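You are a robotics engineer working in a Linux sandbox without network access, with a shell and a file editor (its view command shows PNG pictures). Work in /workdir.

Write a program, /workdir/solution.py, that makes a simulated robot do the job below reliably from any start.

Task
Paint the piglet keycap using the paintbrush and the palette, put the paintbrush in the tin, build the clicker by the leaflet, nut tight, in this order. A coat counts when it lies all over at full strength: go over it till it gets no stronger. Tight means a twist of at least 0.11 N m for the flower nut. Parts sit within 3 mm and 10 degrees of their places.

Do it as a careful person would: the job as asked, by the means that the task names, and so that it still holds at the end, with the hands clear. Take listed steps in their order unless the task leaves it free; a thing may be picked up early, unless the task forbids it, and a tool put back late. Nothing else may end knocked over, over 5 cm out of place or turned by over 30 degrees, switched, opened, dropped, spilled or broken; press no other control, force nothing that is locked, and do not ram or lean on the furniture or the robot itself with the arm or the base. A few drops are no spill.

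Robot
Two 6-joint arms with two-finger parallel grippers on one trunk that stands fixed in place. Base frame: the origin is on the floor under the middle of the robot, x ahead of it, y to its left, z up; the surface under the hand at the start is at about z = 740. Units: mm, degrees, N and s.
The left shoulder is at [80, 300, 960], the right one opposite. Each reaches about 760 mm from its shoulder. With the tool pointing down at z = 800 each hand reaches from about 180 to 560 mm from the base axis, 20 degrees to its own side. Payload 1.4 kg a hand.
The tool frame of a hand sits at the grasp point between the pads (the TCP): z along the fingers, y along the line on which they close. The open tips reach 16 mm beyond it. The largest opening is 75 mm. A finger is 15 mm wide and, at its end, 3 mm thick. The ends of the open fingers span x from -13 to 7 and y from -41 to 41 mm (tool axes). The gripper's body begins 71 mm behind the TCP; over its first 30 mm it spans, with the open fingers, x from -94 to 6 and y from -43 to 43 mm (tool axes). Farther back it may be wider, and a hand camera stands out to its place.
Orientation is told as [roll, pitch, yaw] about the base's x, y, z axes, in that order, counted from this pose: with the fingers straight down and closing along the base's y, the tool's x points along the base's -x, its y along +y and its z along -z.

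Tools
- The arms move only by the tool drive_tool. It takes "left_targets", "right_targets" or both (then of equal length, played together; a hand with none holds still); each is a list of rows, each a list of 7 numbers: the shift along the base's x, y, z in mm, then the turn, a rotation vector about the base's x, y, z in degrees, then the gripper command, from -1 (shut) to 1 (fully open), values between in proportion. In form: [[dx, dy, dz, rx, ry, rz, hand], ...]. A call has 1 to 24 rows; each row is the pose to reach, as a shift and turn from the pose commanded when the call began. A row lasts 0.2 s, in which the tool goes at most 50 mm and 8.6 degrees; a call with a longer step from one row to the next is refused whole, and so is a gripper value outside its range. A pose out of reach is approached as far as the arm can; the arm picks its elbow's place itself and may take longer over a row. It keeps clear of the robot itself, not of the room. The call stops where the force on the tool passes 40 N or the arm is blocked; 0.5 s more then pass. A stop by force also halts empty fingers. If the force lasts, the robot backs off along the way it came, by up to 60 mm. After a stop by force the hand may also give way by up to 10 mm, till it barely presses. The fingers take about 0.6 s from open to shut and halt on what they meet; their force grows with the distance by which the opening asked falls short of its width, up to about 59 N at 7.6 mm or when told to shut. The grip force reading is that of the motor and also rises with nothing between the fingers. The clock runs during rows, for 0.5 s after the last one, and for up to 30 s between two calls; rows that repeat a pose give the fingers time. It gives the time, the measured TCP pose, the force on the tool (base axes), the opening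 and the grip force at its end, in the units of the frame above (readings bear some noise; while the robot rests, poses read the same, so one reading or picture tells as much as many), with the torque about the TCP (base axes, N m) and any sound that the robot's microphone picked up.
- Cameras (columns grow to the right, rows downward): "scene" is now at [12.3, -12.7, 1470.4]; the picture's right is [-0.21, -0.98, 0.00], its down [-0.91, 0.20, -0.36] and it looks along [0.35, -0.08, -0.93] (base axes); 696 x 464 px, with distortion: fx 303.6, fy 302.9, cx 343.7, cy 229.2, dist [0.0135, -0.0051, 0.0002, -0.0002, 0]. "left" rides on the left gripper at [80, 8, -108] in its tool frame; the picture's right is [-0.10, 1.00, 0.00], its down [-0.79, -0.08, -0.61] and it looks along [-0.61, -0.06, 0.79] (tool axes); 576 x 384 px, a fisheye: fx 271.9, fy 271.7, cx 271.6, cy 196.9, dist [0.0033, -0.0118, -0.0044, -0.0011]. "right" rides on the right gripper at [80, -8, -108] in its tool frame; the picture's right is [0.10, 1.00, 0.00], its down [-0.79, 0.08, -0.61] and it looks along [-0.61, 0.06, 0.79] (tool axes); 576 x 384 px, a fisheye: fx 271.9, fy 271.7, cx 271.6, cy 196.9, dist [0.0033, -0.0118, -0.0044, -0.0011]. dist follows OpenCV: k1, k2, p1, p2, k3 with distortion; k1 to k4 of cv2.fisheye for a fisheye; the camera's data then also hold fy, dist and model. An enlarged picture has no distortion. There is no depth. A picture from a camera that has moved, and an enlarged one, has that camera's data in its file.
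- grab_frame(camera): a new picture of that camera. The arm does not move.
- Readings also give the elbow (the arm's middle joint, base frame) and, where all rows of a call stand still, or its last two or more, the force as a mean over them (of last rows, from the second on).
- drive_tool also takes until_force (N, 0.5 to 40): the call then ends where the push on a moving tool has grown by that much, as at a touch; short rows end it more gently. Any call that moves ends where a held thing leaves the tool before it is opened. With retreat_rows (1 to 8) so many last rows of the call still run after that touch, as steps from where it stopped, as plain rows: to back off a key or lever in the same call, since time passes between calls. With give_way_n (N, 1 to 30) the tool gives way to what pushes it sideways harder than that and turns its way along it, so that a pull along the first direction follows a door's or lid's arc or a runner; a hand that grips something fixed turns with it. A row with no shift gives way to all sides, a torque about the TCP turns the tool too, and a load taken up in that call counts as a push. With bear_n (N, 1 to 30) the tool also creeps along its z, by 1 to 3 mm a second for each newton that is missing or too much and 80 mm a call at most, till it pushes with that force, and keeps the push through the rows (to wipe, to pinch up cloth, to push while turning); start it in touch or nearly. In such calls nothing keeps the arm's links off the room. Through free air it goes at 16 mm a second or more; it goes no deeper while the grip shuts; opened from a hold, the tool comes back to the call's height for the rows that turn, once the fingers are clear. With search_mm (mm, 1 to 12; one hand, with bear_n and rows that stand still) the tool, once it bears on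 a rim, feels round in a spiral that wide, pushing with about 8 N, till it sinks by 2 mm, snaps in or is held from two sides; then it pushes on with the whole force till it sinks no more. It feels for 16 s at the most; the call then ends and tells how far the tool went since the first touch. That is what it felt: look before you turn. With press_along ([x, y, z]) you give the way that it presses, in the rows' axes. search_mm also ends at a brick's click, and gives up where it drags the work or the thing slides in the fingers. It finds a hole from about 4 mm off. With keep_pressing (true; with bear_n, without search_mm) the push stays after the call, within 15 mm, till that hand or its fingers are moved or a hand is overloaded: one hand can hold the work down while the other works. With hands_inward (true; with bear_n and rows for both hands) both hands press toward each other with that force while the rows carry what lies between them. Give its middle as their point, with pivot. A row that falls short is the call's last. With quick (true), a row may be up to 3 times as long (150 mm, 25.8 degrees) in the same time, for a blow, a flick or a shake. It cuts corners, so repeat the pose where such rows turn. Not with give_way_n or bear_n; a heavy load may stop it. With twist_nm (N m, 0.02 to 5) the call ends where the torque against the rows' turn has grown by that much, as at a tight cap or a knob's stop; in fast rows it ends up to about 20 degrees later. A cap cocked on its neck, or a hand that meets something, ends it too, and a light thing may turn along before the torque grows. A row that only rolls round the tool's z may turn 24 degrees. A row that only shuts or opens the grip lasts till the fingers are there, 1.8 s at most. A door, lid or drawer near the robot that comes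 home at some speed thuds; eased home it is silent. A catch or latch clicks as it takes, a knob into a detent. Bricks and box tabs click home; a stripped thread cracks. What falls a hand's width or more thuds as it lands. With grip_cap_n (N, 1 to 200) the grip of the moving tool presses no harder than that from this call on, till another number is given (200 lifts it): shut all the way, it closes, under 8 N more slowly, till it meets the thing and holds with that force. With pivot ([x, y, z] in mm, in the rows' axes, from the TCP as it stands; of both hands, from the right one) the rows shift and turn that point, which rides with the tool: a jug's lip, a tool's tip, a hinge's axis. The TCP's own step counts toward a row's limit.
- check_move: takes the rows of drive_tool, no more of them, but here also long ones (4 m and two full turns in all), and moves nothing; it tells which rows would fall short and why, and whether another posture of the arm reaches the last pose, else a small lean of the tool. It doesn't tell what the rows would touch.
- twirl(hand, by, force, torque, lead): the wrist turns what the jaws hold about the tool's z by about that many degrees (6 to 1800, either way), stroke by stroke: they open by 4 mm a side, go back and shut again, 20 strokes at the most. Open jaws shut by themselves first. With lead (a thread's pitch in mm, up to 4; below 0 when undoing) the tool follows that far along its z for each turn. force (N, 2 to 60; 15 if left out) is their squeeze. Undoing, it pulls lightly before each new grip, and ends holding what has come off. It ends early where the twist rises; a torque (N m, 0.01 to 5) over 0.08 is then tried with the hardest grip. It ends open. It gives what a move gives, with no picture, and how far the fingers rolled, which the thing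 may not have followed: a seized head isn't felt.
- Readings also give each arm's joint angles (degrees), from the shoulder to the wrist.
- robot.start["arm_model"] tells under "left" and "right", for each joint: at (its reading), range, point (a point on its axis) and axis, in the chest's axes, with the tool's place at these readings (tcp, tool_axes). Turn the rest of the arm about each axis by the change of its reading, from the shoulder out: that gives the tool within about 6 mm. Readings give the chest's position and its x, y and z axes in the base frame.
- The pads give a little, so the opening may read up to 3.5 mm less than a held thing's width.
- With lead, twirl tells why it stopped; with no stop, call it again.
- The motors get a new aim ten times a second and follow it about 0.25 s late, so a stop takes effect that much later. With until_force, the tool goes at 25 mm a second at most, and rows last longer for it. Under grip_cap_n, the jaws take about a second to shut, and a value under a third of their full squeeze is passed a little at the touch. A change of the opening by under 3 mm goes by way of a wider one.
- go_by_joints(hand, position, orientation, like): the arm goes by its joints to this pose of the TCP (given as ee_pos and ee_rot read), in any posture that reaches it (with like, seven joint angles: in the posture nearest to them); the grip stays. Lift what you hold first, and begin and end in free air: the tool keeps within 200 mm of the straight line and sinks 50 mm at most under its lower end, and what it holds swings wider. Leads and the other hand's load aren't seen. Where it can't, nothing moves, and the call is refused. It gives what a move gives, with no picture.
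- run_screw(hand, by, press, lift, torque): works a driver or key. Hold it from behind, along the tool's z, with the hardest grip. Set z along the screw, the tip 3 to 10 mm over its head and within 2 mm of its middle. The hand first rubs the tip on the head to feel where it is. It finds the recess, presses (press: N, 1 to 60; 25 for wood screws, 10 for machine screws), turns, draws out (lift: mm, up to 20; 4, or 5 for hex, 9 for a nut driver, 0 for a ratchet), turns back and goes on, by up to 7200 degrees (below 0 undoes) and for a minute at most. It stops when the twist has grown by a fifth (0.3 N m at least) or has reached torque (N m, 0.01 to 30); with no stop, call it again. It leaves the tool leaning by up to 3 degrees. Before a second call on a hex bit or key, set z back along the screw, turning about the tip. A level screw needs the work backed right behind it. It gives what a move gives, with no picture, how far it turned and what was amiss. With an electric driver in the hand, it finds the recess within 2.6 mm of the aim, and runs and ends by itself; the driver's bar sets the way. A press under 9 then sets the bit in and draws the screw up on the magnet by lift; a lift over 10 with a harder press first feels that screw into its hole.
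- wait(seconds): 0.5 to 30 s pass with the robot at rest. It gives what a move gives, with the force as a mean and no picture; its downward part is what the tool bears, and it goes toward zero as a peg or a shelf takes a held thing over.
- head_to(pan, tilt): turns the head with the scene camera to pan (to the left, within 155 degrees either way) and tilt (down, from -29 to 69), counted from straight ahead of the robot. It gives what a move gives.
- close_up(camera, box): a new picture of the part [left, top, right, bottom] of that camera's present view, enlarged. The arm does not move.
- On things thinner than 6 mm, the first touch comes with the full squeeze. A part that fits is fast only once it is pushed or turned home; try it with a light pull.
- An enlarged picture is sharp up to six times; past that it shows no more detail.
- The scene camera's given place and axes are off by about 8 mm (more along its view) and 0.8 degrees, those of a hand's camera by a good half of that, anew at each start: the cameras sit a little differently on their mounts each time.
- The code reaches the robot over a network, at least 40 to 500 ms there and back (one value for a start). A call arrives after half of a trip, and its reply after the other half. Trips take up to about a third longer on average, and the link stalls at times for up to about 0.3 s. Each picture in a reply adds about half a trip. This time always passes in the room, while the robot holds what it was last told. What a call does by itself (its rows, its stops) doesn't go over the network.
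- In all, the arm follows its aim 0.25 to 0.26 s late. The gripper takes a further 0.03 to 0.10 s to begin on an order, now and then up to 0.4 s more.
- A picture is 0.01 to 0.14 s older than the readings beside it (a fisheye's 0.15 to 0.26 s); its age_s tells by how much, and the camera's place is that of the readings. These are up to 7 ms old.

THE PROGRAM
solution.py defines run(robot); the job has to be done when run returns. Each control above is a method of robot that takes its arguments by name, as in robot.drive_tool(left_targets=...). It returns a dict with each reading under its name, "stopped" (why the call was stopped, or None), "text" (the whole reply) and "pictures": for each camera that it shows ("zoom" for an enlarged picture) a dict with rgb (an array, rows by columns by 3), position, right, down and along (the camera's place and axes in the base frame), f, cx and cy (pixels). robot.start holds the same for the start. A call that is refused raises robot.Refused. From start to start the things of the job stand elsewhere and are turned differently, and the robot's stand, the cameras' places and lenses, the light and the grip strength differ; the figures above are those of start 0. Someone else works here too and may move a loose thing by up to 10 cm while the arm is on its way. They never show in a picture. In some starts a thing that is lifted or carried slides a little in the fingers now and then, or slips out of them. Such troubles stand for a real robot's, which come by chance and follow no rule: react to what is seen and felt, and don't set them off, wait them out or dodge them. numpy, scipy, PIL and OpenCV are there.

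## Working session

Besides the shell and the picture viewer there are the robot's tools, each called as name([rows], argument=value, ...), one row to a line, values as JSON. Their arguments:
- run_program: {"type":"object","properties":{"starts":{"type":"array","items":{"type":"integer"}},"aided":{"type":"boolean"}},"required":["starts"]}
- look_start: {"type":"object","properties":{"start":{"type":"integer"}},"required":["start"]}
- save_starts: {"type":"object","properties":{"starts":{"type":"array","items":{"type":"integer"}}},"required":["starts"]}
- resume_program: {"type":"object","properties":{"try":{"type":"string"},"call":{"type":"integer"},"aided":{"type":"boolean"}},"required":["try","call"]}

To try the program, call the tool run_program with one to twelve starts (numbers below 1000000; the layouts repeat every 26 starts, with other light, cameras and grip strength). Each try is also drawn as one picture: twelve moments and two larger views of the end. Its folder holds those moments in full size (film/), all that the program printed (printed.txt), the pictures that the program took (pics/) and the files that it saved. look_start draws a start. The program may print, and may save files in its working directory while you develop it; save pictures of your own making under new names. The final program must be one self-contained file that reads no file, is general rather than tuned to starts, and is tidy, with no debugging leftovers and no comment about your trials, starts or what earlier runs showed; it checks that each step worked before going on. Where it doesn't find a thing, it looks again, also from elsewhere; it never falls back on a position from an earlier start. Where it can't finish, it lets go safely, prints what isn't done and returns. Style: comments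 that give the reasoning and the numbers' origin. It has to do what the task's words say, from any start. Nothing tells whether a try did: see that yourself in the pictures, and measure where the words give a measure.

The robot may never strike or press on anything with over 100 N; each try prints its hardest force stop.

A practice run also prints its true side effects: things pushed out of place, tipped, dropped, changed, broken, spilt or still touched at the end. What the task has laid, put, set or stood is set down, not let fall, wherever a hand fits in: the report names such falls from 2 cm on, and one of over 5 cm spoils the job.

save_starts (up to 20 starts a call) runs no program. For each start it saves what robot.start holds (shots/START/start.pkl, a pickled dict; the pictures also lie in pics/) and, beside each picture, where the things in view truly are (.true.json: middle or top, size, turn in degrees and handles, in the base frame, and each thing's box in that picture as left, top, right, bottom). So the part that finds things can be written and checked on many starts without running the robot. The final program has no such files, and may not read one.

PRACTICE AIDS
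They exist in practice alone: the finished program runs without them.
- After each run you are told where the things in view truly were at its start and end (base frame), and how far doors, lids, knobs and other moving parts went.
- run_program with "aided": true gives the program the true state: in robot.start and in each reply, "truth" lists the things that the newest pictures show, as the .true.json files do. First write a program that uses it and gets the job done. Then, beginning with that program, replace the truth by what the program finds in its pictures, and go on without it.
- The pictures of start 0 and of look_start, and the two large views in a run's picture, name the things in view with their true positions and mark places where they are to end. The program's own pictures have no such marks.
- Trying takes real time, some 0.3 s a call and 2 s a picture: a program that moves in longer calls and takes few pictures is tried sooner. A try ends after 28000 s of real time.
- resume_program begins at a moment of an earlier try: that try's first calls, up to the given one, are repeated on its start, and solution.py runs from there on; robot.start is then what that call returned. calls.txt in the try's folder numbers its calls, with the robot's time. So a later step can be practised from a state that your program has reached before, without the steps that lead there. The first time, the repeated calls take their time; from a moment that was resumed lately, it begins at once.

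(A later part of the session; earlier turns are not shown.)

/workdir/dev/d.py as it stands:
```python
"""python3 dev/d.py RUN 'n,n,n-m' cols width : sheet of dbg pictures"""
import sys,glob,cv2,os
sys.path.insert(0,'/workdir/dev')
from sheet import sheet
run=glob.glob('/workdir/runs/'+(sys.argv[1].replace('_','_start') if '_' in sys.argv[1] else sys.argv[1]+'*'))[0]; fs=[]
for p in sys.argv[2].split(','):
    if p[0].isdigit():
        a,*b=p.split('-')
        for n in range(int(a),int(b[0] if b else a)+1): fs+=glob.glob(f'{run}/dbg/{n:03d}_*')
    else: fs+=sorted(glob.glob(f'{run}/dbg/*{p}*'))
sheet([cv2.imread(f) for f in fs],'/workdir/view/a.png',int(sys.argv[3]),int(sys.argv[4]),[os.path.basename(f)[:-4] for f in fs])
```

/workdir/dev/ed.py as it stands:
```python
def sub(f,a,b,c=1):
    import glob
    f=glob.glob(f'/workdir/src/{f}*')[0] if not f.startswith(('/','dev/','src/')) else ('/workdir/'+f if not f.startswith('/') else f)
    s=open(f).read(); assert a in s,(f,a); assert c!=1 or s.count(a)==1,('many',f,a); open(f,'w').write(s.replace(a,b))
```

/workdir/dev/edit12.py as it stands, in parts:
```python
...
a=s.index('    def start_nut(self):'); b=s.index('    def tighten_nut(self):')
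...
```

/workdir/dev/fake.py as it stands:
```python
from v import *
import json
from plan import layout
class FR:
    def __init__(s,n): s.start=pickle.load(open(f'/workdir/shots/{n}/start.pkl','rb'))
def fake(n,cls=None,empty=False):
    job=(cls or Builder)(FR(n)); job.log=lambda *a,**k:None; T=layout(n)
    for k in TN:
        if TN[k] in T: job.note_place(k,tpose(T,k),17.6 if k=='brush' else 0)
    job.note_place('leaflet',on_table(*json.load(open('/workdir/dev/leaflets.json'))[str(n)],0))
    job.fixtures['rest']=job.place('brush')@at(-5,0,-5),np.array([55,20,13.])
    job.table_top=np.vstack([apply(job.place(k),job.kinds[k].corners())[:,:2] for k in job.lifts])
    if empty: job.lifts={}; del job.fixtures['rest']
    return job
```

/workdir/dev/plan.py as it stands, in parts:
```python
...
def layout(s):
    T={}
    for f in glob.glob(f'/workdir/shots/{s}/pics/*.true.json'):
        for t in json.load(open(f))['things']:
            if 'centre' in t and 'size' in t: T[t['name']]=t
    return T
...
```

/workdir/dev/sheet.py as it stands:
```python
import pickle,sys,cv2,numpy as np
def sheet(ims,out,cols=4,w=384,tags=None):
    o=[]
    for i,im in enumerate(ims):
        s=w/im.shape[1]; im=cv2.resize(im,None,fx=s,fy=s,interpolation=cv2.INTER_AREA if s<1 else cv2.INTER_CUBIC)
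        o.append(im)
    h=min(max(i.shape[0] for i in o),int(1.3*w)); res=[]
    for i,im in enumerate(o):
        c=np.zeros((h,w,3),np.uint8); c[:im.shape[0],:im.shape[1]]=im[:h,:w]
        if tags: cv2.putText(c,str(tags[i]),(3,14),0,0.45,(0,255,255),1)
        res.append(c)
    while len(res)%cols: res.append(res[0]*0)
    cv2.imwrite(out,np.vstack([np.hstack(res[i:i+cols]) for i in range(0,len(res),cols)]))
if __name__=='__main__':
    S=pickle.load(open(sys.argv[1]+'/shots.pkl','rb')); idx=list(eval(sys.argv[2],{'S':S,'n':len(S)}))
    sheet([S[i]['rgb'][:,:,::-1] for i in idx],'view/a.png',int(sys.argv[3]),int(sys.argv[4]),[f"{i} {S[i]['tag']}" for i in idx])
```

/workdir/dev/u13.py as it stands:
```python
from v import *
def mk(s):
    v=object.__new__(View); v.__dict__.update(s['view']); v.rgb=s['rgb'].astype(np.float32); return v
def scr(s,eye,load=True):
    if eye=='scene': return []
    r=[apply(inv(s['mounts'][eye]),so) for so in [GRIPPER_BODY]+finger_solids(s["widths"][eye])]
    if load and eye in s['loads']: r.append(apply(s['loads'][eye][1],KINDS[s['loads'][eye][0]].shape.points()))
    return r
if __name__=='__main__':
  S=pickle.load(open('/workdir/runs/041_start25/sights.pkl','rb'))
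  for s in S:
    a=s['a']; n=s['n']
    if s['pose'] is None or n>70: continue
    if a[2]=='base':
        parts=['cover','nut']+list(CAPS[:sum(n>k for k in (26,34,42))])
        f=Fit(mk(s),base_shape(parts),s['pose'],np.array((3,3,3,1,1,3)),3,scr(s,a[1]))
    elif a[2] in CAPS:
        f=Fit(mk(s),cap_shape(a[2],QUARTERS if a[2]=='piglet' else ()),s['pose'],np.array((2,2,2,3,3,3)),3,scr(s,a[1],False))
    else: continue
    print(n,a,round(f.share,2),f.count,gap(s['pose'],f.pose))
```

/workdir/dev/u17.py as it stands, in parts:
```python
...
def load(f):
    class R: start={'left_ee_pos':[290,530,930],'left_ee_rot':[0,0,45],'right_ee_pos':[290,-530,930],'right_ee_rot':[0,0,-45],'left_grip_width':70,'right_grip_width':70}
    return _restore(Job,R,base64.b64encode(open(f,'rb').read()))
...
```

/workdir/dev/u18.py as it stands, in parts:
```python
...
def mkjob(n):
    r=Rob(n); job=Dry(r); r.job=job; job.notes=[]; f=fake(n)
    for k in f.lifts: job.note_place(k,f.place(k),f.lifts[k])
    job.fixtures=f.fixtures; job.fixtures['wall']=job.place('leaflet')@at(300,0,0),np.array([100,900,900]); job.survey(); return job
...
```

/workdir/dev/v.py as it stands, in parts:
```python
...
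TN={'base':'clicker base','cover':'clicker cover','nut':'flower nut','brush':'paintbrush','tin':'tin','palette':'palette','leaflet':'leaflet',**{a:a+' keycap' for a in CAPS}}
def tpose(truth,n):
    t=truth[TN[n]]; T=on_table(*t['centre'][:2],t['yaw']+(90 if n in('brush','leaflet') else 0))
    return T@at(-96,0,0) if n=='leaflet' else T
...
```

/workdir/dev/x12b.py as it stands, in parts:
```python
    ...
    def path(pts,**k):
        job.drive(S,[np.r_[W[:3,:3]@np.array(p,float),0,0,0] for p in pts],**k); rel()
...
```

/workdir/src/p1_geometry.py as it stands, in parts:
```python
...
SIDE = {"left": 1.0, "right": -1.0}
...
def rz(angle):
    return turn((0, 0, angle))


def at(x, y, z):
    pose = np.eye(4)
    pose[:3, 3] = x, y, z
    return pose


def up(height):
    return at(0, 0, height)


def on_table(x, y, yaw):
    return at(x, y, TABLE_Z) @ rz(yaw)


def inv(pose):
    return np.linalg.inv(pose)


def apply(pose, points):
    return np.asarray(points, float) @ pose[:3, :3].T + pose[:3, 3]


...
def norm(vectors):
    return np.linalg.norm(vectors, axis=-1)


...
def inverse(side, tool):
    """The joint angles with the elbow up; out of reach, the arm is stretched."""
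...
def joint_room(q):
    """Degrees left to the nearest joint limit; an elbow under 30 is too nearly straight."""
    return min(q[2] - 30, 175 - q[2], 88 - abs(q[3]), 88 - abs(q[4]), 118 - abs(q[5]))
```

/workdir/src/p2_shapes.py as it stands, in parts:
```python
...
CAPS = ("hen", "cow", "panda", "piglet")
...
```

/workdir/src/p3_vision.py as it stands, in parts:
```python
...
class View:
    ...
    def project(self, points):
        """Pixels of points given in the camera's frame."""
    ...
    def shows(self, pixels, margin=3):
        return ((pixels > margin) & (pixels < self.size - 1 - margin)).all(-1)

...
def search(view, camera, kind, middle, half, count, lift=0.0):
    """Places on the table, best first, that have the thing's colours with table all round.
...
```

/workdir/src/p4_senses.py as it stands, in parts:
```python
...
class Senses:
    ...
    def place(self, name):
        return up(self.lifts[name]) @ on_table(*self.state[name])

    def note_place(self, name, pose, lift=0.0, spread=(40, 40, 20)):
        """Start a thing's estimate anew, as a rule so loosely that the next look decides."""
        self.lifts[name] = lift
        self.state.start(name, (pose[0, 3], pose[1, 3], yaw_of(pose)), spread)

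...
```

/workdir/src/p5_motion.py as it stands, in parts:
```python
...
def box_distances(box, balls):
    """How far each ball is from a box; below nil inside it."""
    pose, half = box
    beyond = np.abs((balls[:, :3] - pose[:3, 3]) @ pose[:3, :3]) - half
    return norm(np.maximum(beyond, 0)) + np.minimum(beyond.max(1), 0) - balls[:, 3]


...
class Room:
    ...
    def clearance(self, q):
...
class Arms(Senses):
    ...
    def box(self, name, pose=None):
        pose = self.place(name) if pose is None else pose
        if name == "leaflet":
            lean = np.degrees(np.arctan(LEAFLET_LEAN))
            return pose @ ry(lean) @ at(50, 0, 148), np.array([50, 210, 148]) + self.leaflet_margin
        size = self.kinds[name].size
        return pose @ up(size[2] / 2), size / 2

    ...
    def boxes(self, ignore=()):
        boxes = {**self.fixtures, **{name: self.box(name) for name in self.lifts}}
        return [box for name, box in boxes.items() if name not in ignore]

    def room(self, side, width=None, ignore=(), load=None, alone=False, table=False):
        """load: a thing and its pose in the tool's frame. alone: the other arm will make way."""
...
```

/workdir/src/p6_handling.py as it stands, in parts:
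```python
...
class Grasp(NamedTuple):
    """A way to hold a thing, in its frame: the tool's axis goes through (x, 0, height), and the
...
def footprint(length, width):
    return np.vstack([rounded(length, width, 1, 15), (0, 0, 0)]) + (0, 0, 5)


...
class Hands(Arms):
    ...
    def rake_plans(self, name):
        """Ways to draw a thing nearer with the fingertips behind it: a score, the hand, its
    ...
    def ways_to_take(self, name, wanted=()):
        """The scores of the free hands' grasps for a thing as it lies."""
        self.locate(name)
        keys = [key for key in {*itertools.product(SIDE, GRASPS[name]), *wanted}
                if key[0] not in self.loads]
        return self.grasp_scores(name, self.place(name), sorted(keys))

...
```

```bash
cd /workdir/dev; cat > u23.py <<'E'
from u13 import *
from sheet import sheet
import glob
ims=[]
for run in ('053_start0','053_start15','053_start5'):
  S=pickle.load(open(f'/workdir/runs/{run}/sights.pkl','rb')); k=0
  for s in S:
    if s['view']['model']=='fisheye' and s['a'][0]=='see' and s['n']>25:
        v=mk(s); cam=s['cams'][s['a'][1]]
        if cam[0,3]>380 or k>=3: continue
        k+=1
        im=np.ascontiguousarray((255*(s['rgb'][:,:,::-1]/255.)**0.5).astype(np.uint8))
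        for (x,z),c in (((155,905),(0,0,255)),((155,815),(0,255,0)),((150,900),(255,255,0)),((150,840),(0,255,255))):
            P=np.c_[np.full(46,x),np.linspace(-450,450,46),np.full(46,z)]
            for u in v.project(apply(inv(cam),P)): cv2.circle(im,(int(u[0]*16),int(u[1]*16)),16,c,-1,cv2.LINE_AA,4)
        ims.append(im)
sheet(ims[:9],'/workdir/view/a.png',3,576,['']*9)
E
python3 u23.py
```

```text
(no output)
```

View /workdir/view/a.png

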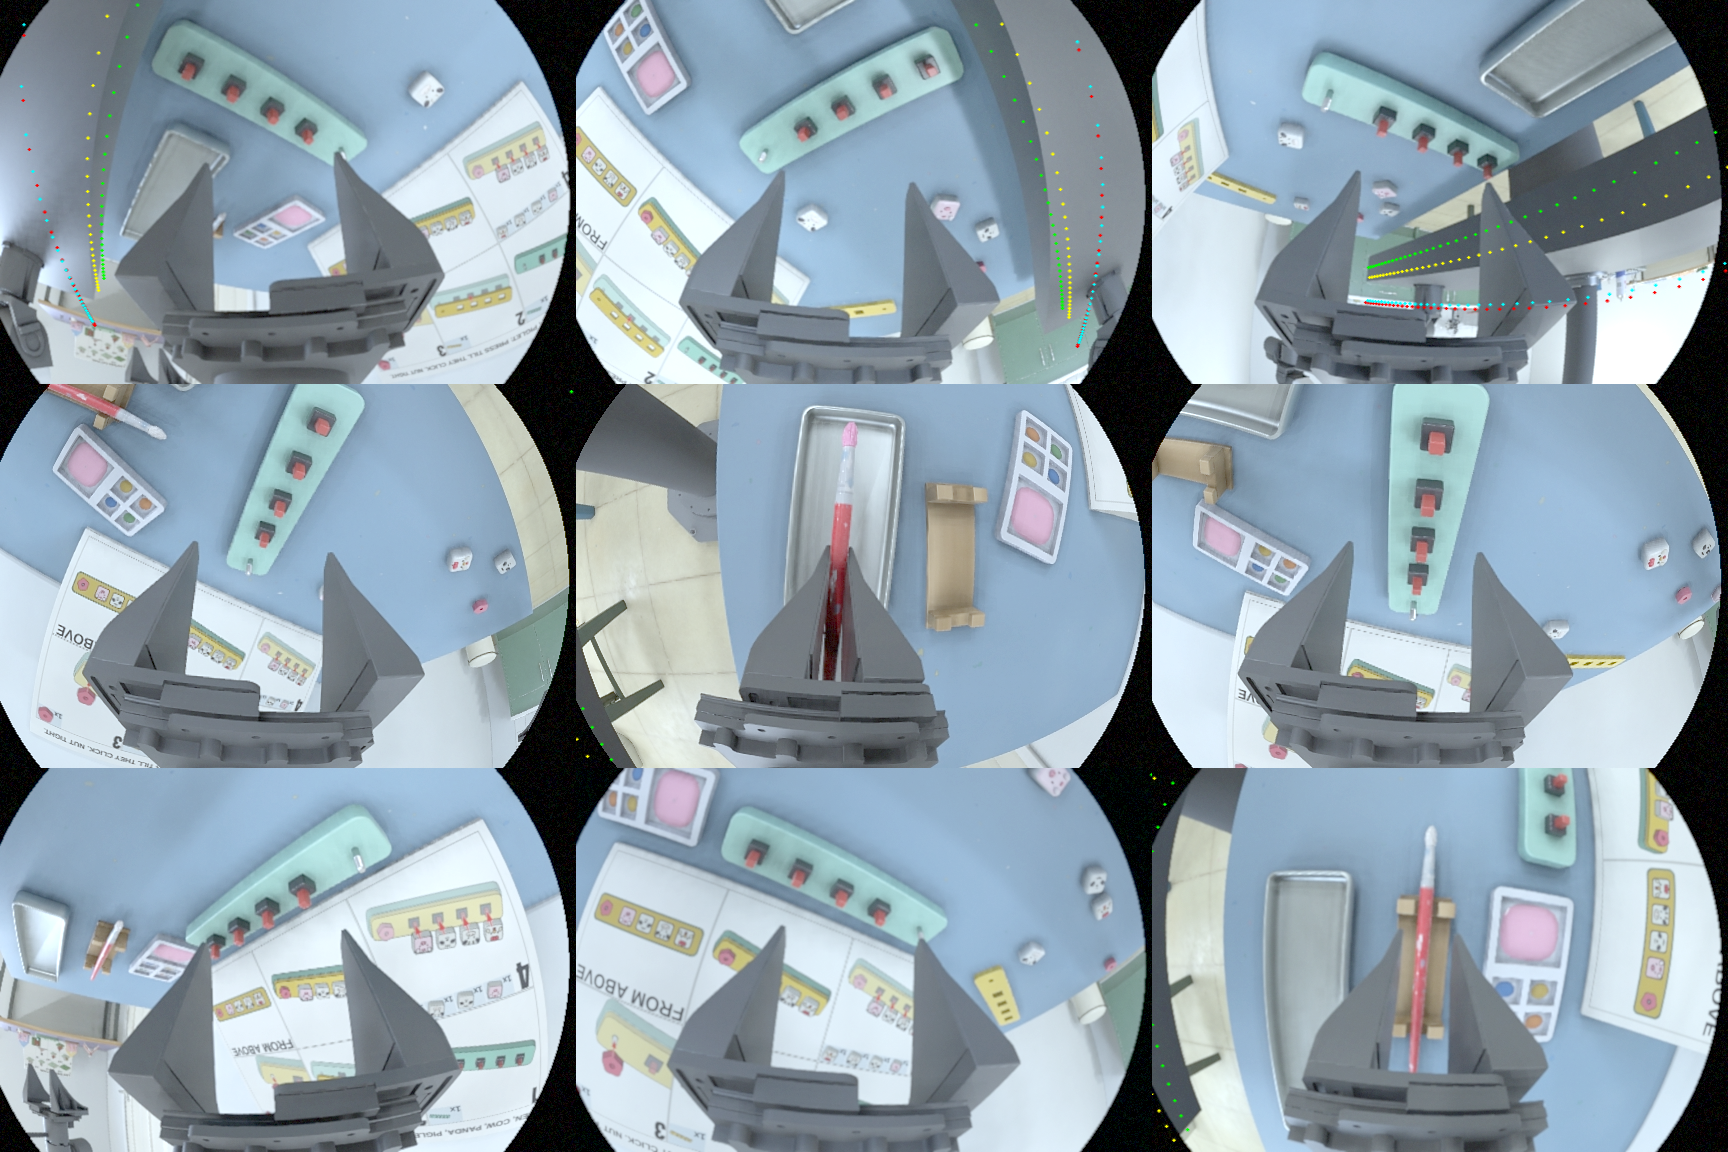

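```bash
cd /workdir/dev; cat > u24.py <<'E'
from u13 import *
from scipy.optimize import least_squares
S=pickle.load(open(f'/workdir/runs/053_start0/sights.pkl','rb'))
V=[s for s in S if s['view']['model']=='fisheye' and s['a'][0]=='see']
ims=[]
for s in V:
    v=mk(s); cam=s['cams'][s['a'][1]]
    # brightness along directions in the x-z plane, sampled at several y
    out=[]
    g=np.log(s['rgb'].astype(np.float32)+5)
    ang=np.radians(np.arange(-40,80,.2))
    prof=np.zeros((len(ang),3)); cnt=np.zeros(len(ang))
    for dy in np.arange(-1.5,1.5,.03):
        P=cam[:3,3]+100*np.c_[-np.cos(ang),np.full(len(ang),dy),-np.sin(ang)]
        if abs(cam[1,3]+dy*(cam[0,3]-150))>380: continue
        u=v.project(apply(inv(cam),P)); ok=v.shows(u)&(norm(u-v.middle)<270)&(u[:,1]<200+ (abs(u[:,0]-280)>170)*100)
        c=cv2.remap(g,u[None].astype(np.float32),None,cv2.INTER_LINEAR)[0]
        d=np.gradient(c,axis=0); prof+=d*ok[:,None]; cnt+=ok
    p=norm(prof/np.maximum(cnt,1)[:,None])*(cnt>8)
    from scipy.signal import find_peaks
    pk,_=find_peaks(p,height=.02,distance=8)
    print(s['n'],s['a'][1],cam[:3,3].round(),[(round(float(np.degrees(ang[k])),1),round(float(p[k]),2),'z at x=150:%d'%(cam[2,3]-(cam[0,3]-150)*np.tan(ang[k]))) for k in pk if 730<cam[2,3]-(cam[0,3]-150)*np.tan(ang[k])<960])
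E
python3 u24.py
```

```text
26 left [200.  61. 955.] [(69.0, 0.03, 'z at x=150:825'), (74.6, 0.03, 'z at x=150:774')]
29 left [386. 105. 912.] [(3.0, 0.23, 'z at x=150:899'), (5.0, 0.09, 'z at x=150:891'), (8.0, 0.19, 'z at x=150:878'), (14.2, 0.76, 'z at x=150:852'), (28.4, 0.27, 'z at x=150:784'), (31.6, 0.07, 'z at x=150:766'), (35.6, 0.09, 'z at x=150:742')]
34 left [499. 361. 984.] [(29.6, 0.47, 'z at x=150:785'), (32.8, 0.02, 'z at x=150:759'), (34.8, 0.17, 'z at x=150:741')]
39 right [ 219. -116.  980.] [(63.4, 0.03, 'z at x=150:842'), (65.2, 0.04, 'z at x=150:831'), (67.2, 0.03, 'z at x=150:816')]
43 right [ 360. -218.  901.] [(1.4, 0.33, 'z at x=150:895'), (4.8, 0.1, 'z at x=150:883'), (12.0, 0.92, 'z at x=150:856'), (14.2, 0.02, 'z at x=150:847'), (28.0, 0.49, 'z at x=150:789'), (34.0, 0.02, 'z at x=150:759'), (36.2, 0.14, 'z at x=150:747')]
```

```bash
cd /workdir/dev; cat > edit13.py <<'E'
from ed import sub
sub('p5','''# The plate that carries the shoulders (middle, half size), as the scene camera shows its edge.
PLATE = (at(0, 0, 860), np.array([155.0, 450.0, 45.0]))''','''# The slab that carries the shoulders (middle, half size), as the cameras show its edges.
PLATE = (at(0, 0, 822), np.array([159.0, 450.0, 35.0]))''')
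E
PYTHONPATH=. python3 edit13.py; cat v.py; cat u18.py | head -30
python3 - <<'E'
import sys; sys.path.insert(0,'/workdir/dev')
from fake import *
L=json.load(open('/workdir/dev/leaflets.json'))
for n in range(26):
    T=layout(n); P=np.array([tpose(T,k)[:2,3] for k in TN if TN[k] in T])
    print(n,np.round(L[str(n)]),'x',P[:,0].min().round(),P[:,0].max().round(),'y',P[:,1].min().round(),P[:,1].max().round())
E
```

```text
import sys,glob,pickle,time,os
sys.path.insert(0,'/workdir/dev')
from sheet import sheet
for f in sorted(glob.glob('/workdir/src/p*.py')): exec(compile(open(f).read(),f,'exec'))
np.set_printoptions(precision=2,suppress=True,linewidth=200)
TN={'base':'clicker base','cover':'clicker cover','nut':'flower nut','brush':'paintbrush','tin':'tin','palette':'palette','leaflet':'leaflet',**{a:a+' keycap' for a in CAPS}}
def tpose(truth,n):
    t=truth[TN[n]]; T=on_table(*t['centre'][:2],t['yaw']+(90 if n in('brush','leaflet') else 0))
    return T@at(-96,0,0) if n=='leaflet' else T
def draw(fit,sc=1):
    v=fit.view; im=cv2.resize(np.clip(v.rgb,0,255).astype(np.uint8)[:,:,::-1],None,fx=sc,fy=sc,interpolation=cv2.INTER_CUBIC)
    if hasattr(fit,'debug'):
        P,E,m=fit.debug
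        for u,r in zip(v.project(apply(fit.pose,P)),m):
            cv2.circle(im,(int(((u[0]+.5)*sc-.5)*16),int(((u[1]+.5)*sc-.5)*16)),14,(0,255,0) if abs(r)<1 else (255,0,255),-1,cv2.LINE_AA,4)
    return im
def fitdims(V,mk,d,free,spread,its=5,reach=1.0):
    d=dict(d)
    for it in range(its):
        A=np.eye(len(free))*.3;B=np.zeros(len(free)); sh=mk(d); alt=[mk({**d,k:d[k]+.02}) for k in free]; out=[]
        for v in V:
            f=Fit(v[0],sh,v[1],spread,reach,v[2] if len(v)>2 else ()); out.append(f)
            if not hasattr(f,'debug'): continue
            v[1]=f.pose; P,E,m=f.debug; allp=sh.points(); idx=[np.abs(allp-p).sum(1).argmin() for p in P]
            dr=sh.directions[np.array(idx)//12]; u=v[0].project(apply(f.pose,P)); al=unit(v[0].project(apply(f.pose,P+.05*dr))-u); n=np.c_[-al[:,1],al[:,0]]
            r,J=f.misses(P,n,E); K=np.array([(f.misses(a.points()[idx],n,E)[0]-r)/.02 if len(a.points())==len(allp) else 0*r for a in alt]).T
            s=max(.3,1.5*np.median(abs(r))); w=1/(s*s+r*r)*min(1,30/len(r))
            JJ=J.T@(J*w[:,None])+np.diag(1/np.square(spread)); JK=J.T@(K*w[:,None])
            A+=K.T@(K*w[:,None])-JK.T@np.linalg.solve(JJ,JK); B+=K.T@(w*r)-JK.T@np.linalg.solve(JJ,J.T@(w*r))
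        for k,x in zip(free,-np.linalg.solve(A,B)): d[k]+=float(np.clip(x,-1.5,1.5))
    print({k:round(v,2) for k,v in d.items()},np.round([f.share for f in out],2)); return d,out
from dry import *
def mkjob(n):
    r=Rob(n); job=Dry(r); r.job=job; job.notes=[]; f=fake(n)
    for k in f.lifts: job.note_place(k,f.place(k),f.lifts[k])
    job.fixtures=f.fixtures; job.fixtures['wall']=job.place('leaflet')@at(300,0,0),np.array([100,900,900]); job.survey(); return job
if __name__=='__main__':
  for n in range(26):
    j=mkjob(n); out=[]
    for k in j.lifts:
        if k in GRASPS:
            sc=j.ways_to_take(k,PEN_GRASPS if k=='brush' else ())
            if k=='brush': sc={a:b for a,b in sc.items() if a in PEN_GRASPS}
            m=max(sc.values(),default=-99)
            if m<0: out.append(f'{k} {np.round(j.state[k])} {m:.0f}')
    print(n,np.round(j.state['leaflet']),out)
0 [486. -49.] x 209.0 512.0 y -308.0 285.0
1 [ 529. -104.] x 255.0 516.0 y -421.0 238.0
2 [ 574. -173.] x 278.0 561.0 y -324.0 375.0
3 [586. -83.] x 351.0 577.0 y -393.0 255.0
4 [448. -14.] x 209.0 494.0 y -348.0 354.0
5 [ 508. -101.] x 279.0 524.0 y -339.0 358.0
6 [ 643. -137.] x 345.0 677.0 y -434.0 180.0
7 [ 527. -136.] x 264.0 581.0 y -377.0 243.0
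8 [532.  58.] x 247.0 561.0 y -278.0 440.0
9 [595.  28.] x 309.0 584.0 y -283.0 363.0
10 [ 485. -103.] x 211.0 502.0 y -327.0 208.0
11 [532. -29.] x 242.0 538.0 y -324.0 329.0
12 [ 526. -110.] x 278.0 522.0 y -340.0 315.0
13 [ 568. -134.] x 307.0 581.0 y -438.0 276.0
14 [513. 141.] x 279.0 522.0 y -306.0 392.0
15 [649.  10.] x 322.0 617.0 y -264.0 365.0
16 [562.  61.] x 297.0 509.0 y -273.0 364.0
17 [529. -29.] x 265.0 580.0 y -356.0 333.0
18 [530. -75.] x 256.0 530.0 y -375.0 272.0
19 [ 534. -100.] x 268.0 534.0 y -339.0 247.0
20 [481. -11.] x 249.0 533.0 y -334.0 313.0
21 [631.  94.] x 346.0 666.0 y -218.0 370.0
22 [577. -71.] x 339.0 524.0 y -380.0 224.0
23 [580. -74.] x 290.0 516.0 y -391.0 156.0
24 [652. -86.] x 360.0 676.0 y -361.0 336.0
25 [544. -14.] x 267.0 473.0 y -336.0 368.0
```

```bash
cd /workdir; cat > dev/u25.py <<'E'
import re,glob,numpy as np
for f in sorted(glob.glob('/workdir/runs/0[3-9]*/log.txt')):
    for l in open(f):
        m=re.search(r'see (\w+) (\w+) share .* chi (\d+) \[(.*?)\]',l)
        if m and int(m[3])>150 and np.hypot(*np.array(m[4].split(),float)[:2])>15: print(f.split('/')[-2],l[:140].strip())
E
python3 dev/u25.py | tail -30
```

```text
036_start25 [30 397] see left hen share 0.62 seen 1.00 chi 20110 [84.64 36.83 -0.2   0.11  0.13 12.29] [0.3  0.38 0.47 0.29 0.31 0.25] #9
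037_start25 [8 397] see left hen share 0.61 seen 1.00 chi 18935 [92.39  8.72 -0.09 -0.17 -0.   -6.68] [0.37 0.3  0.46 0.32 0.29 0.28] #4
037_start25 [98 524] see left base share 0.67 seen 0.36 chi 122004 [ -3.06 -15.94  -2.23  -0.2   -1.21 173.9 ] [0.36 0.23 0.46 0.46 0.43 0.15] #29
040_start25 [604 1308] see right base share 0.81 seen 0.63 chi 1064 [ -4.06 -19.49  -0.45   0.09  -0.11  -7.12] [0.7  0.25 0.44 0.48 0.29 0.13] #205
043_start15 [368 829] see left cover share 0.88 seen 1.00 chi 1458 [-31.29 -49.34  -0.65  -0.79  -0.28   1.63] [0.17 0.34 0.31 0.31 0.2  0.27] #147
053_start0 [61 80] see left piglet share 0.92 seen 0.62 chi 4798 [28.45 78.23 -1.83 -0.52 -0.61  4.61] [0.11 0.45 0.41 0.25 0.26 0.24] #56
053_start5 [492 899] see left nut share 0.88 seen 1.00 chi 3583 [ 97.62 -20.51   0.31  -0.42  -0.55  -1.23] [0.12 0.12 0.32 0.38 0.4  0.31] #222
053_start6 [680 1299] see left hen share 0.77 seen 1.00 chi 2318 [ -5.2  -65.54  -1.25   0.35   0.1    8.06] [0.23 0.17 0.31 0.29 0.29 0.29] #248
```

```bash
cd /workdir/dev; cat > u26.py <<'E'
from u18 import *
def mc(n):
    rng=np.random.default_rng(n); j=mkjob(n); bad=[]; tot=0; rak=0
    edge=j.state['leaflet'][0]-340
    for k in ['nut','cover',*CAPS]:
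        home=j.place(k)
        for t in range(8):
            a=rng.uniform(0,6.283); r=rng.uniform(50,100)
            pose=at(r*np.cos(a),r*np.sin(a),0)@home@rz(rng.uniform(-15,15))
            pts=apply(pose,footprint(*j.kinds[k].size[:2])); balls=np.c_[pts,np.full(len(pts),6)]
            j.leaflet_margin=0
            if pts[:,0].min()<edge or any(box_distances(b,balls).min()<0 for b in j.boxes((k,))): continue
            j.note_place(k,pose); tot+=1; ok=False
            for m in (12,7,2):
                j.leaflet_margin=m
                if j.ways_to_take(k): ok=True; break
                if list(j.rake_plans(k)): ok=True; rak+=1; break
            if not ok:
                near=min((box_distances(j.box(o),balls).min()+6,o) for o in j.lifts if o!=k)
                bad.append(f'{n} {k} {j.state[k].round()} near {near[1]} {near[0]:.0f}')
            j.note_place(k,home)
    return tot,rak,bad
if __name__=='__main__':
    from multiprocessing import Pool
    with Pool(2) as p: R=p.map(mc,range(26),1)
    print(sum(r[0] for r in R),'moves; raked',sum(r[1] for r in R),'bad',sum(len(r[2]) for r in R))
    for r in R: print(*r[2],sep='\n',end='\n' if r[2] else '')
E
time OMP_NUM_THREADS=1 python3 u26.py
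```

```text
multiprocessing.pool.RemoteTraceback: 
"""
Traceback (most recent call last):
  File "/workdir/dev/u26.py", line 6, in mc
    home=j.place(k)
  File "/workdir/src/p4_senses.py", line 118, in place
    return up(self.lifts[name]) @ on_table(*self.state[name])
              ~~~~~~~~~~^^^^^^
KeyError: 'nut'
"""

The above exception was the direct cause of the following exception:

Traceback (most recent call last):
  File "/workdir/dev/u26.py", line 25, in <module>
    with Pool(2) as p: R=p.map(mc,range(26),1)
                         ~~~~~^^^^^^^^^^^^^^^^
KeyError: 'nut'

real	0m22.387s
user	0m42.692s
sys	0m0.308s
```

```bash
cd /workdir/dev; sed -i "s/        home=j.place(k)/        if k not in j.lifts: continue\n        home=j.place(k)/" u26.py; time OMP_NUM_THREADS=1 python3 u26.py
```

```text
810 moves; raked 8 bad 4
0 nut [176. 225.  68.] near panda 12
0 piglet [168. 167. -36.] near panda 12
0 piglet [169.  69. -51.] near base 66
4 hen [161. 354. -49.] near nut 119
real	0m20.617s
user	0m39.190s
sys	0m0.315s
```

```bash
cd /workdir/dev; cat > u27.py <<'E'
from u18 import *
j=mkjob(0)
for p in ((172,82,-44),(169,69,-51),(168,167,-36)):
  j.note_place('piglet',on_table(*p)); print(p,j.ways_to_take('piglet'))
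  for side in SIDE:
    for lean in (0,15,30,42):
      row=[]
      for yaw in range(-90,91,15):
        g=Grasp(29,7,2,0,yaw-p[2],lean); tool=j.place('piglet')@g.pose(); room=j.room(side,47,('piglet',),alone=True)
        q=inverse(side,tool); row.append(f'{joint_room(q)-3:4.0f}/{min(room.clearance(q),room.clearance(inverse(side,up(45)@tool))):<4.0f}')
      print(side[0],lean,*row)
E
python3 u27.py
```

```text
(172, 82, -44) {}
l 0   41/-39    42/-37    42/-34    41/-30    40/-23    39/-15    36/-15    34/-15    31/-23    18/-30     2/-34   -15/-37   -32/-39 
l 15   44/-39    42/-31    42/-24    43/-15    45/-6     48/-1     47/3      41/-1     34/-6     28/-15    13/-24    -5/-31   -25/-39 
l 30   26/-36    24/-26    23/-21    24/-20    27/-6     32/0      39/6      47/0      41/-6     31/-9     20/-15     5/-26   -18/-37 
l 42   12/-39     9/-33     8/-27     9/-20    13/-5     19/1      27/5      37/1      48/-4     36/-12    23/-15    10/-22   -13/-39 
r 0  -47/-39   -30/-37   -14/-34     2/-30    18/-23    33/-15    44/-15    43/-15    41/-23    40/-30    39/-34    39/-37    40/-39 
r 15  -45/-39   -26/-31    -9/-24     8/-15    24/-6     39/-1     35/3      27/-1     21/-6     16/-15    12/-24    11/-31    13/-39 
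r 30  -44/-37   -25/-26    -5/-21    13/-20    31/-6     36/0      22/6       8/0      -7/-6    -19/-14   -19/-23   -20/-34   -19/-42 
r 42  -45/-39   -25/-33    -4/-27    17/-20    37/-4     28/1       8/5     -19/1     -23/-15   -26/-23   -28/-30   -28/-41   -27/-44 
(169, 69, -51) {}
l 0   44/-39    44/-40    45/-37    44/-33    43/-26    41/-18    39/-15    36/-18    30/-26    15/-33    -1/-37   -17/-40   -35/-40 
l 15   42/-42    40/-34    40/-27    41/-18    44/-9     47/-4     49/2      43/-4     36/-9     26/-18     9/-27    -9/-34   -28/-42 
l 30   24/-40    21/-29    21/-26    23/-21    26/-13    31/-3     38/3      47/-3     42/-9     31/-12    20/-18     0/-29   -22/-40 
l 42    9/-42     6/-35     6/-33     8/-25    12/-14    18/-2     27/5      37/-2     49/-7     36/-11    23/-17     7/-25   -19/-42 
r 0  -46/-40   -30/-40   -13/-37     3/-33    18/-26    33/-18    47/-15    45/-18    44/-26    43/-33    42/-37    42/-40    42/-40 
r 15  -44/-42   -26/-34    -8/-27     9/-18    25/-9     40/-4     37/2      30/-4     24/-9     19/-18    16/-27    15/-34    17/-42 
r 30  -44/-40   -24/-29    -4/-26    14/-21    32/-13    38/-3     25/3      12/-3     -0/-9    -19/-12   -19/-22   -20/-33   -19/-42 
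r 42  -44/-42   -24/-35    -3/-33    18/-25    38/-14    30/-2     12/5      -8/-2    -23/-12   -26/-23   -27/-29   -28/-40   -27/-45 
(168, 167, -36) {}
l 0   22/-40    23/-41    24/-38    24/-34    23/-27    22/-19    20/-15    18/-19    16/-27    14/-34    11/-38     3/-41   -14/-40 
l 15   35/-43    37/-35    39/-28    39/-19    38/-10    36/-5     32/1      28/-5     23/-10    18/-19    11/-28     5/-35    -1/-43 
l 30   40/-40    37/-30    36/-19    35/-13    37/-9     39/-5     43/-5     40/-4     33/-9     25/-13    17/-19     7/-30    -3/-40 
l 42   28/-43    25/-26    23/-15    23/-11    24/-8     27/-8     32/-12    38/-7     42/-9     33/-13    24/-15    13/-26     2/-43 
r 0  -51/-41   -34/-41   -18/-38    -2/-34    13/-27    28/-19    28/-15    22/-19    16/-27    10/-34     6/-38     4/-41     5/-40 
r 15  -50/-43   -32/-35   -15/-28     2/-19    18/-10    29/-5     14/1     -19/-6    -19/-19   -19/-31   -19/-41   -19/-46   -19/-52 
r 30  -50/-41   -32/-30   -13/-19     5/-13    23/-9     23/-5    -19/-5    -19/-17   -19/-28   -19/-37   -19/-47   -20/-47   -19/-50 
r 42  -51/-43   -33/-26   -14/-15     7/-11    27/-8     12/-8    -19/-11   -19/-23   -23/-37   -26/-39   -28/-47   -29/-46   -28/-54 
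```

```bash
cd /workdir; for s in 3 6 5 13 15; do echo == $s; awk '/STEP put the nut/{c=1} /STEP tighten/{c=0} c' runs/053_start$s/log.txt | grep -E 'stud|peck|hover|at grasp|in hand|truth (nut|base)|height' | cut -c1-190 | head -34; done
```

```text
== 3
[493 885] at grasp left nut [ -6.88   5.    19.34 -13.19 -40.58 -34.35] [-0.07 -0.38 -0.1  -0.06 -0.04  0.13] 
[496 888] in hand left nut 0.94 68 [-0.84  0.82 -0.16 -0.25  0.51  1.97] [0.31 0.28 0.1  0.16 0.16 0.73] [ -7.98   0.17 -18.86  13.53  40.84  36.39] #212
[500 895] in hand left nut 0.90 66 [ 0.39 -0.31 -0.11 -0.11 -0.12  0.47] [0.39 0.36 0.13 0.19 0.2  0.94] [ -7.69   0.16 -19.27  13.66  40.66  36.87] #214
[502 895] stud 0.56 19 [-1.86  0.71] #216
[507 906] hover nut [ 0.07 -0.6  43.01 -0.23  0.04 30.03] 
[507 906]   truth nut [484.0, -174.0, 791.0] 58.00 0 [784.0, 798.0] | est 
[507 906]   truth base [424.0, -110.0, 759.0] -44.00 0 [740.0, 778.0] | est [ 416.75 -120.58  -45.52]
[508 909] peck [0. 0.] [ 1.36 -1.92 37.41] 
[510 914] peck [1.1 0. ] [ 3.28 -1.51 37.12] 
[512 918] peck [0.34 1.05] [ 2.5  -1.33 37.26] 
[514 923] peck [-0.89  0.65] [ 2.55 -1.76 37.3 ] 
[516 928] peck [-0.89 -0.65] [ 1.53 -1.73 37.2 ] 
[518 932] peck [ 0.34 -1.05] [ 1.74 -2.81 37.04] 
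[519 933] TROUBLE put the nut on the nut has missed the stud 
[524 938] in hand left nut 0.87 62 [-0.4   0.36  0.13 -0.01  0.13  0.65] [0.33 0.32 0.11 0.18 0.17 0.81] [ -7.99   0.2  -18.85  13.84  40.72  37.51] #218
[526 938] stud 0.76 26 [-1.17  0.47] #220
[531 950] hover nut [-0.15 -0.77 41.87  0.05  0.09 29.88] 
[531 950]   truth nut [485.0, -171.0, 789.0] 58.00 0 [782.0, 796.0] | est 
[531 950]   truth base [424.0, -110.0, 759.0] -44.00 0 [740.0, 778.0] | est [ 416.53 -118.74  -45.48]
[532 952] peck [0. 0.] [ 1.84 -2.47 36.82] 
[534 957] peck [1.1 0. ] [ 2.56 -2.09 37.11] 
[536 962] peck [0.34 1.05] [ 2.57 -1.68 36.51] 
[538 966] peck [-0.89  0.65] [-1.44  1.91 32.06] 
[539 966] in hand left nut 0.86 61 [ 0.15 -0.39 -0.11 -0.35  0.11 -0.82] [0.35 0.33 0.12 0.21 0.18 0.9 ] [ -7.79  -0.01 -19.18  13.19  40.77  36.87] #221
[539 966] height [-2.05  0.05 31.95 -0.18  0.26 29.13] 
[539 966]   truth nut [484.0, -169.0, 780.0] 58.00 0 [773.0, 787.0] | est 
[539 966]   truth base [423.0, -110.0, 759.0] -44.00 0 [740.0, 778.0] | est [ 416.53 -118.74  -45.48]
[542 970]   truth nut [484.0, -169.0, 780.0] 59.00 0 [773.0, 787.0] | est 
[542 970]   truth base [423.0, -110.0, 759.0] -44.00 0 [740.0, 778.0] | est [ 416.53 -118.74  -45.48]
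[542 970]   truth base [423.0, -110.0, 759.0] -44.00 0 [740.0, 778.0] | est [ 416.53 -118.74  -45.48]
== 6
[512 922] at grasp left nut [ -4.61   3.35  20.06  -9.42 -29.   -35.16] [ 0.26  0.12  1.11 -0.07  0.29 -0.05] 
[515 926] in hand left nut 0.77 57 [-0.63  0.76 -0.15 -0.18 -0.08 -1.17] [0.21 0.17 0.13 0.18 0.21 0.36] [ -6.07   0.25 -18.66   8.97  28.93  34.06] #216
[519 931] in hand left nut 0.80 61 [ 0.16 -0.11 -0.12 -0.18 -0.16 -0.19] [0.22 0.18 0.14 0.2  0.19 0.38] [ -5.98   0.25 -18.81   8.79  28.75  33.92] #218
[521 931] stud 0.78 25 [-1.37 -0.52] #220
[525 940] hover nut [-0.2  -0.48 41.86 -0.   -0.16 60.28] 
[525 940]   truth nut [350.0, -182.0, 789.0] -29.00 1 [782.0, 796.0] | est 
[525 940]   truth base [350.0, -96.0, 759.0] -90.00 0 [740.0, 778.0] | est [339.27 -99.98 -90.59]
[526 942] peck [0. 0.] [ 0.6  -2.51 37.22] 
[528 947] peck [1.1 0. ] [ 0.78 -2.28 37.23] 
[530 952] peck [0.34 1.05] [ 0.32 -1.11 37.32] 
[532 956] peck [-0.89  0.65] [-0.48 -1.16 37.13] 
[534 961] peck [-0.89 -0.65] [ 0.2  -2.91 37.42] 
[536 965] peck [ 0.34 -1.05] [ 0.59 -3.21 37.52] 
[537 966] TROUBLE put the nut on the nut has missed the stud 
[542 972] in hand left nut 0.84 62 [ 0.02 -0.09 -0.06 -0.44  0.03 -0.68] [0.23 0.18 0.15 0.2  0.21 0.39] [ -5.94   0.19 -18.91   8.17  28.68  33.35] #222
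[544 972] stud 0.91 30 [-1.5  -0.41] #224
[547 979] hover nut [-0.11 -0.33 41.95  0.09  0.14 60.  ] 
[547 979]   truth nut [350.0, -182.0, 790.0] -29.00 1 [783.0, 797.0] | est 
[547 979]   truth base [350.0, -96.0, 759.0] -90.00 0 [740.0, 778.0] | est [340.29 -98.58 -90.35]
[548 981] peck [0. 0.] [-0.02  0.58 31.94] 
[549 981] in hand left nut 0.84 63 [-0.17  0.17  0.1   0.08 -0.24  0.21] [0.23 0.17 0.15 0.2  0.21 0.4 ] [ -6.1    0.24 -18.71   8.37  28.46  33.52] #225
[549 981] height [-0.81 -0.09 32.04  0.27 -0.14 60.21] 
[549 981]   truth nut [350.0, -181.0, 780.0] -29.00 1 [773.0, 787.0] | est 
[549 981]   truth base [350.0, -96.0, 759.0] -90.00 1 [740.0, 779.0] | est [340.29 -98.58 -90.35]
[552 985]   truth nut [351.0, -181.0, 780.0] -29.00 0 [773.0, 787.0] | est 
[552 985]   truth base [350.0, -96.0, 759.0] -90.00 0 [740.0, 778.0] | est [340.29 -98.58 -90.35]
[552 985]   truth base [350.0, -96.0, 759.0] -90.00 0 [740.0, 778.0] | est [340.29 -98.58 -90.35]
== 5
[498 912] at grasp left nut [  1.07  -3.29  19.6    9.42  12.97 -71.57] [ 0.63 -1.24  0.88  0.37  0.41  0.13] 
[501 915] in hand left nut 0.83 60 [-0.14  0.1   0.2  -0.44 -0.12  0.14] [0.07 0.06 0.12 0.26 0.45 0.3 ] [  1.88  -0.1  -18.74  -9.75 -13.34  71.67] #225
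[506 923] in hand left nut 0.73 52 [-0.13 -0.38 -0.21 -2.59  1.75 -0.69] [0.09 0.06 0.17 0.36 0.44 0.37] [  2.3   -0.36 -18.83 -12.98 -13.51  70.48] #227
[508 923] stud 0.00 0 [-1.5 -1.5] #229
[513 935] hover nut [-0.64  0.76 41.32  0.23 -0.04 74.97] 
[513 935]   truth nut [433.0, 77.0, 791.0] -155.00 3 [783.0, 798.0] | est 
[513 935]   truth base [388.0, 6.0, 759.0] 58.00 0 [740.0, 778.0] | est [377.33  19.28  60.22]
[514 937] peck [0. 0.] [ 0.49 -0.02 34.67] 
[515 937] in hand left nut 0.76 55 [-0.04  0.27  0.01  2.12  0.11  0.29] [0.09 0.08 0.19 0.49 0.51 0.45] [  2.03  -0.3  -18.89 -11.23 -12.1   70.95] #230
[515 937] height [-0.04 -0.4  34.69  1.74  1.46 75.3 ] 
[515 937]   truth nut [434.0, 77.0, 784.0] -155.00 3 [777.0, 792.0] | est 
[515 937]   truth base [388.0, 6.0, 759.0] 58.00 0 [740.0, 778.0] | est [377.33  19.28  60.22]
[518 941]   truth nut [433.0, 78.0, 780.0] -155.00 0 [773.0, 787.0] | est 
[518 941]   truth base [388.0, 6.0, 759.0] 58.00 0 [740.0, 778.0] | est [377.33  19.28  60.22]
[518 941]   truth base [388.0, 6.0, 759.0] 58.00 0 [740.0, 778.0] | est [377.33  19.28  60.22]
== 13
[424 866] at grasp left nut [ 0.49  0.35 18.6   0.    0.   36.  ] [-0.38  0.13 -1.22  0.06 -0.14 -0.1 ] 
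[427 870] in hand left nut 0.87 67 [-0.85 -0.37 -0.54  0.32 -0.27 -0.37] [0.1  0.08 0.14 0.38 0.31 0.32] [ -2.05   0.2  -19.97   0.23  -0.36 -36.37] #186
[432 882] in hand left nut 0.63 48 [ 0.04  0.05  0.05  0.24 -0.27 -0.1 ] [0.13 0.08 0.17 0.28 0.28 0.34] [ -1.97   0.22 -19.93   0.39  -0.68 -36.48] #188
[434 882] stud 1.00 27 [-0.4   0.71] #190
[438 893] hover nut [ -0.07  -0.01  42.17   0.     0.08 -89.85] 
[438 893]   truth nut [397.0, -31.0, 790.0] 40.00 1 [783.0, 797.0] | est 
[438 893]   truth base [393.0, 53.0, 759.0] -87.00 0 [740.0, 778.0] | est [401.93  37.2  -90.16]
[439 896] peck [0. 0.] [ 0.88 -0.82 34.42] 
[440 896] in hand left nut 0.91 69 [-0.02  0.05 -0.03  0.03  0.14  0.15] [0.1  0.08 0.13 0.33 0.31 0.3 ] [ -1.95   0.27 -19.96   0.46  -0.55 -36.32] #191
[440 896] height [  0.87   0.9   34.39   0.47   0.11 -89.7 ] 
[440 896]   truth nut [398.0, -32.0, 782.0] 40.00 1 [775.0, 790.0] | est 
[440 896]   truth base [393.0, 53.0, 759.0] -87.00 0 [740.0, 778.0] | est [401.93  37.2  -90.16]
[443 900]   truth nut [398.0, -32.0, 780.0] 40.00 0 [773.0, 787.0] | est 
[443 900]   truth base [393.0, 53.0, 759.0] -87.00 0 [740.0, 778.0] | est [401.93  37.2  -90.16]
[443 900]   truth base [393.0, 53.0, 759.0] -87.00 0 [740.0, 778.0] | est [401.93  37.2  -90.16]
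== 15
[493 860] at grasp left nut [  0.49  -0.35  18.6    0.     0.   -36.  ] [ 0.19 -0.01  0.09  0.04 -0.14 -0.01] 
[496 864] in hand left nut 0.90 66 [ 0.62 -0.27  0.42 -0.73  0.15  0.05] [0.1  0.11 0.13 0.33 0.32 0.35] [  0.46   0.15 -16.75  -0.75  -0.09  36.05] #221
[500 868] in hand left nut 0.90 66 [ 0.39 -0.36 -0.5  -0.04 -0.69 -0.03] [0.1  0.11 0.14 0.36 0.3  0.37] [  0.89   0.08 -17.16  -0.58  -0.73  36.  ] #223
[504 868] stud 1.00 29 [-0.1  0.2] #227
[506 873] hover nut [  -0.28   -0.53   41.73   -0.13   -0.21 -104.94] 
[506 873]   truth nut [330.0, 125.0, 788.0] -71.00 1 [781.0, 796.0] | est 
[506 873]   truth base [355.0, 44.0, 759.0] 106.00 0 [740.0, 778.0] | est [351.72  40.28 105.15]
[507 876] peck [0. 0.] [ 0.24 -0.57 33.63] 
[508 876] in hand left nut 0.79 58 [-0.24  0.32  0.4   0.15 -0.06 -0.03] [0.1  0.1  0.13 0.4  0.31 0.38] [  0.48   0.2  -16.74  -0.4   -0.75  35.97] #228
[508 876] height [  -0.24    0.07   34.02    0.04   -0.17 -105.07] 
[508 876]   truth nut [330.0, 125.0, 780.0] -71.00 1 [773.0, 788.0] | est 
[508 876]   truth base [354.0, 44.0, 759.0] 106.00 1 [740.0, 779.0] | est [351.72  40.28 105.15]
[511 879]   truth nut [331.0, 125.0, 780.0] -71.00 0 [773.0, 787.0] | est 
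[511 879]   truth base [354.0, 44.0, 759.0] 106.00 0 [740.0, 778.0] | est [351.72  40.28 105.15]
[511 879]   truth base [354.0, 44.0, 759.0] 106.00 0 [740.0, 778.0] | est [351.72  40.28 105.15]
```

```bash
cd /workdir; awk '/STEP click the piglet/{c=1} c' runs/053_start3/log.txt | grep -E 'see|in hand|at grasp|hover|part' | cut -c1-200; python3 dev/d.py 053_3 '335-342' 4 420
```

```text
[941 1719] see left piglet share 0.94 seen 1.00 chi 3 [ 1.2   1.36  2.    0.25  0.04 -0.1 ] [0.12 0.12 0.28 0.37 0.25 0.15] #330
[943 1722] see left piglet share 0.90 seen 1.00 chi 2 [-0.4   0.36 -0.48 -0.04 -0.09 -0.03] [0.11 0.11 0.26 0.27 0.21 0.14] #331
[945 1727] at grasp left piglet [ -0.6   0.   17.6   0.   -0.  180. ] [ 0.    0.83  0.26 -0.06 -0.06 -0.02] 
[948 1730] in hand left piglet 0.85 111 [ 0.88  0.07  0.82  0.29 -0.06 -0.43] [0.07 0.1  0.1  0.39 0.14 0.26] [ -0.88  -0.07 -16.82   0.1    0.45 179.57] #332
[950 1732] in hand left piglet 0.84 110 [ 0.12 -0.09  0.18 -0.14 -0.07  0.14] [0.08 0.1  0.1  0.39 0.14 0.25] [ -1.     0.02 -16.64   0.2    0.22 179.71] #333
[956 1742] see left piglet share 0.89 seen 1.00 chi 1 [ 0.93  0.03 -0.1   0.28 -0.08 -0.25] [0.12 0.12 0.27 0.31 0.24 0.15] #334
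[959 1749] see left piglet share 0.67 seen 1.00 chi 5 [-0.63  0.2   0.53 -0.64 -0.43 -0.02] [0.31 0.13 0.3  0.39 0.3  0.28] #335
[961 1752] see left piglet share 0.69 seen 1.00 chi 13 [-1.51  0.62 -0.17 -0.18  1.07 -0.17] [0.43 0.13 0.31 0.4  0.31 0.38] #336
[965 1761] at grasp left piglet [ -9.41   0.    18.34   0.   -42.     0.  ] [ 0.64  0.53  0.98  0.13 -0.06 -0.09] 
[968 1764] in hand left piglet 0.63 86 [ 2.82 -0.46 -0.75 -0.59 -0.78 -0.08] [0.37 0.09 0.08 0.28 0.21 0.69] [ -2.82  -0.46 -21.34  -0.59  41.22   0.14] #337
[970 1770] see left base share 0.90 seen 0.19 chi 3 [-2.63  0.76 -2.82  0.49  0.5   0.11] [0.57 0.2  0.32 0.46 0.28 0.12] #338
[972 1772] in hand left piglet 0.68 93 [ 0.7  -0.19 -0.01 -0.51 -1.01 -1.16] [0.43 0.1  0.11 0.31 0.22 0.77] [ -2.31  -0.65 -21.8   -1.49  40.19  -0.78] #339
[973 1772] see left base share 0.91 seen 0.16 chi 0 [ 0.13  0.23  0.24  0.07 -0.06 -0.04] [0.58 0.2  0.3  0.46 0.25 0.12] #340
[978 1783] hover piglet [ 0.99 -0.43 46.22 -0.05 -0.19  0.1 ] 
[980 1787] in hand left piglet 0.49 67 [ 3.19 -0.12 -0.69  0.91 -0.77 -1.95] [0.66 0.12 0.17 0.36 0.19 0.9 ] [ -0.32  -0.85 -24.38  -1.31  39.38  -2.95] #341
[984 1792] part left piglet 0.73 140 [ 3.15  0.18 -0.68 -0.07 -0.21  1.73] #342
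```

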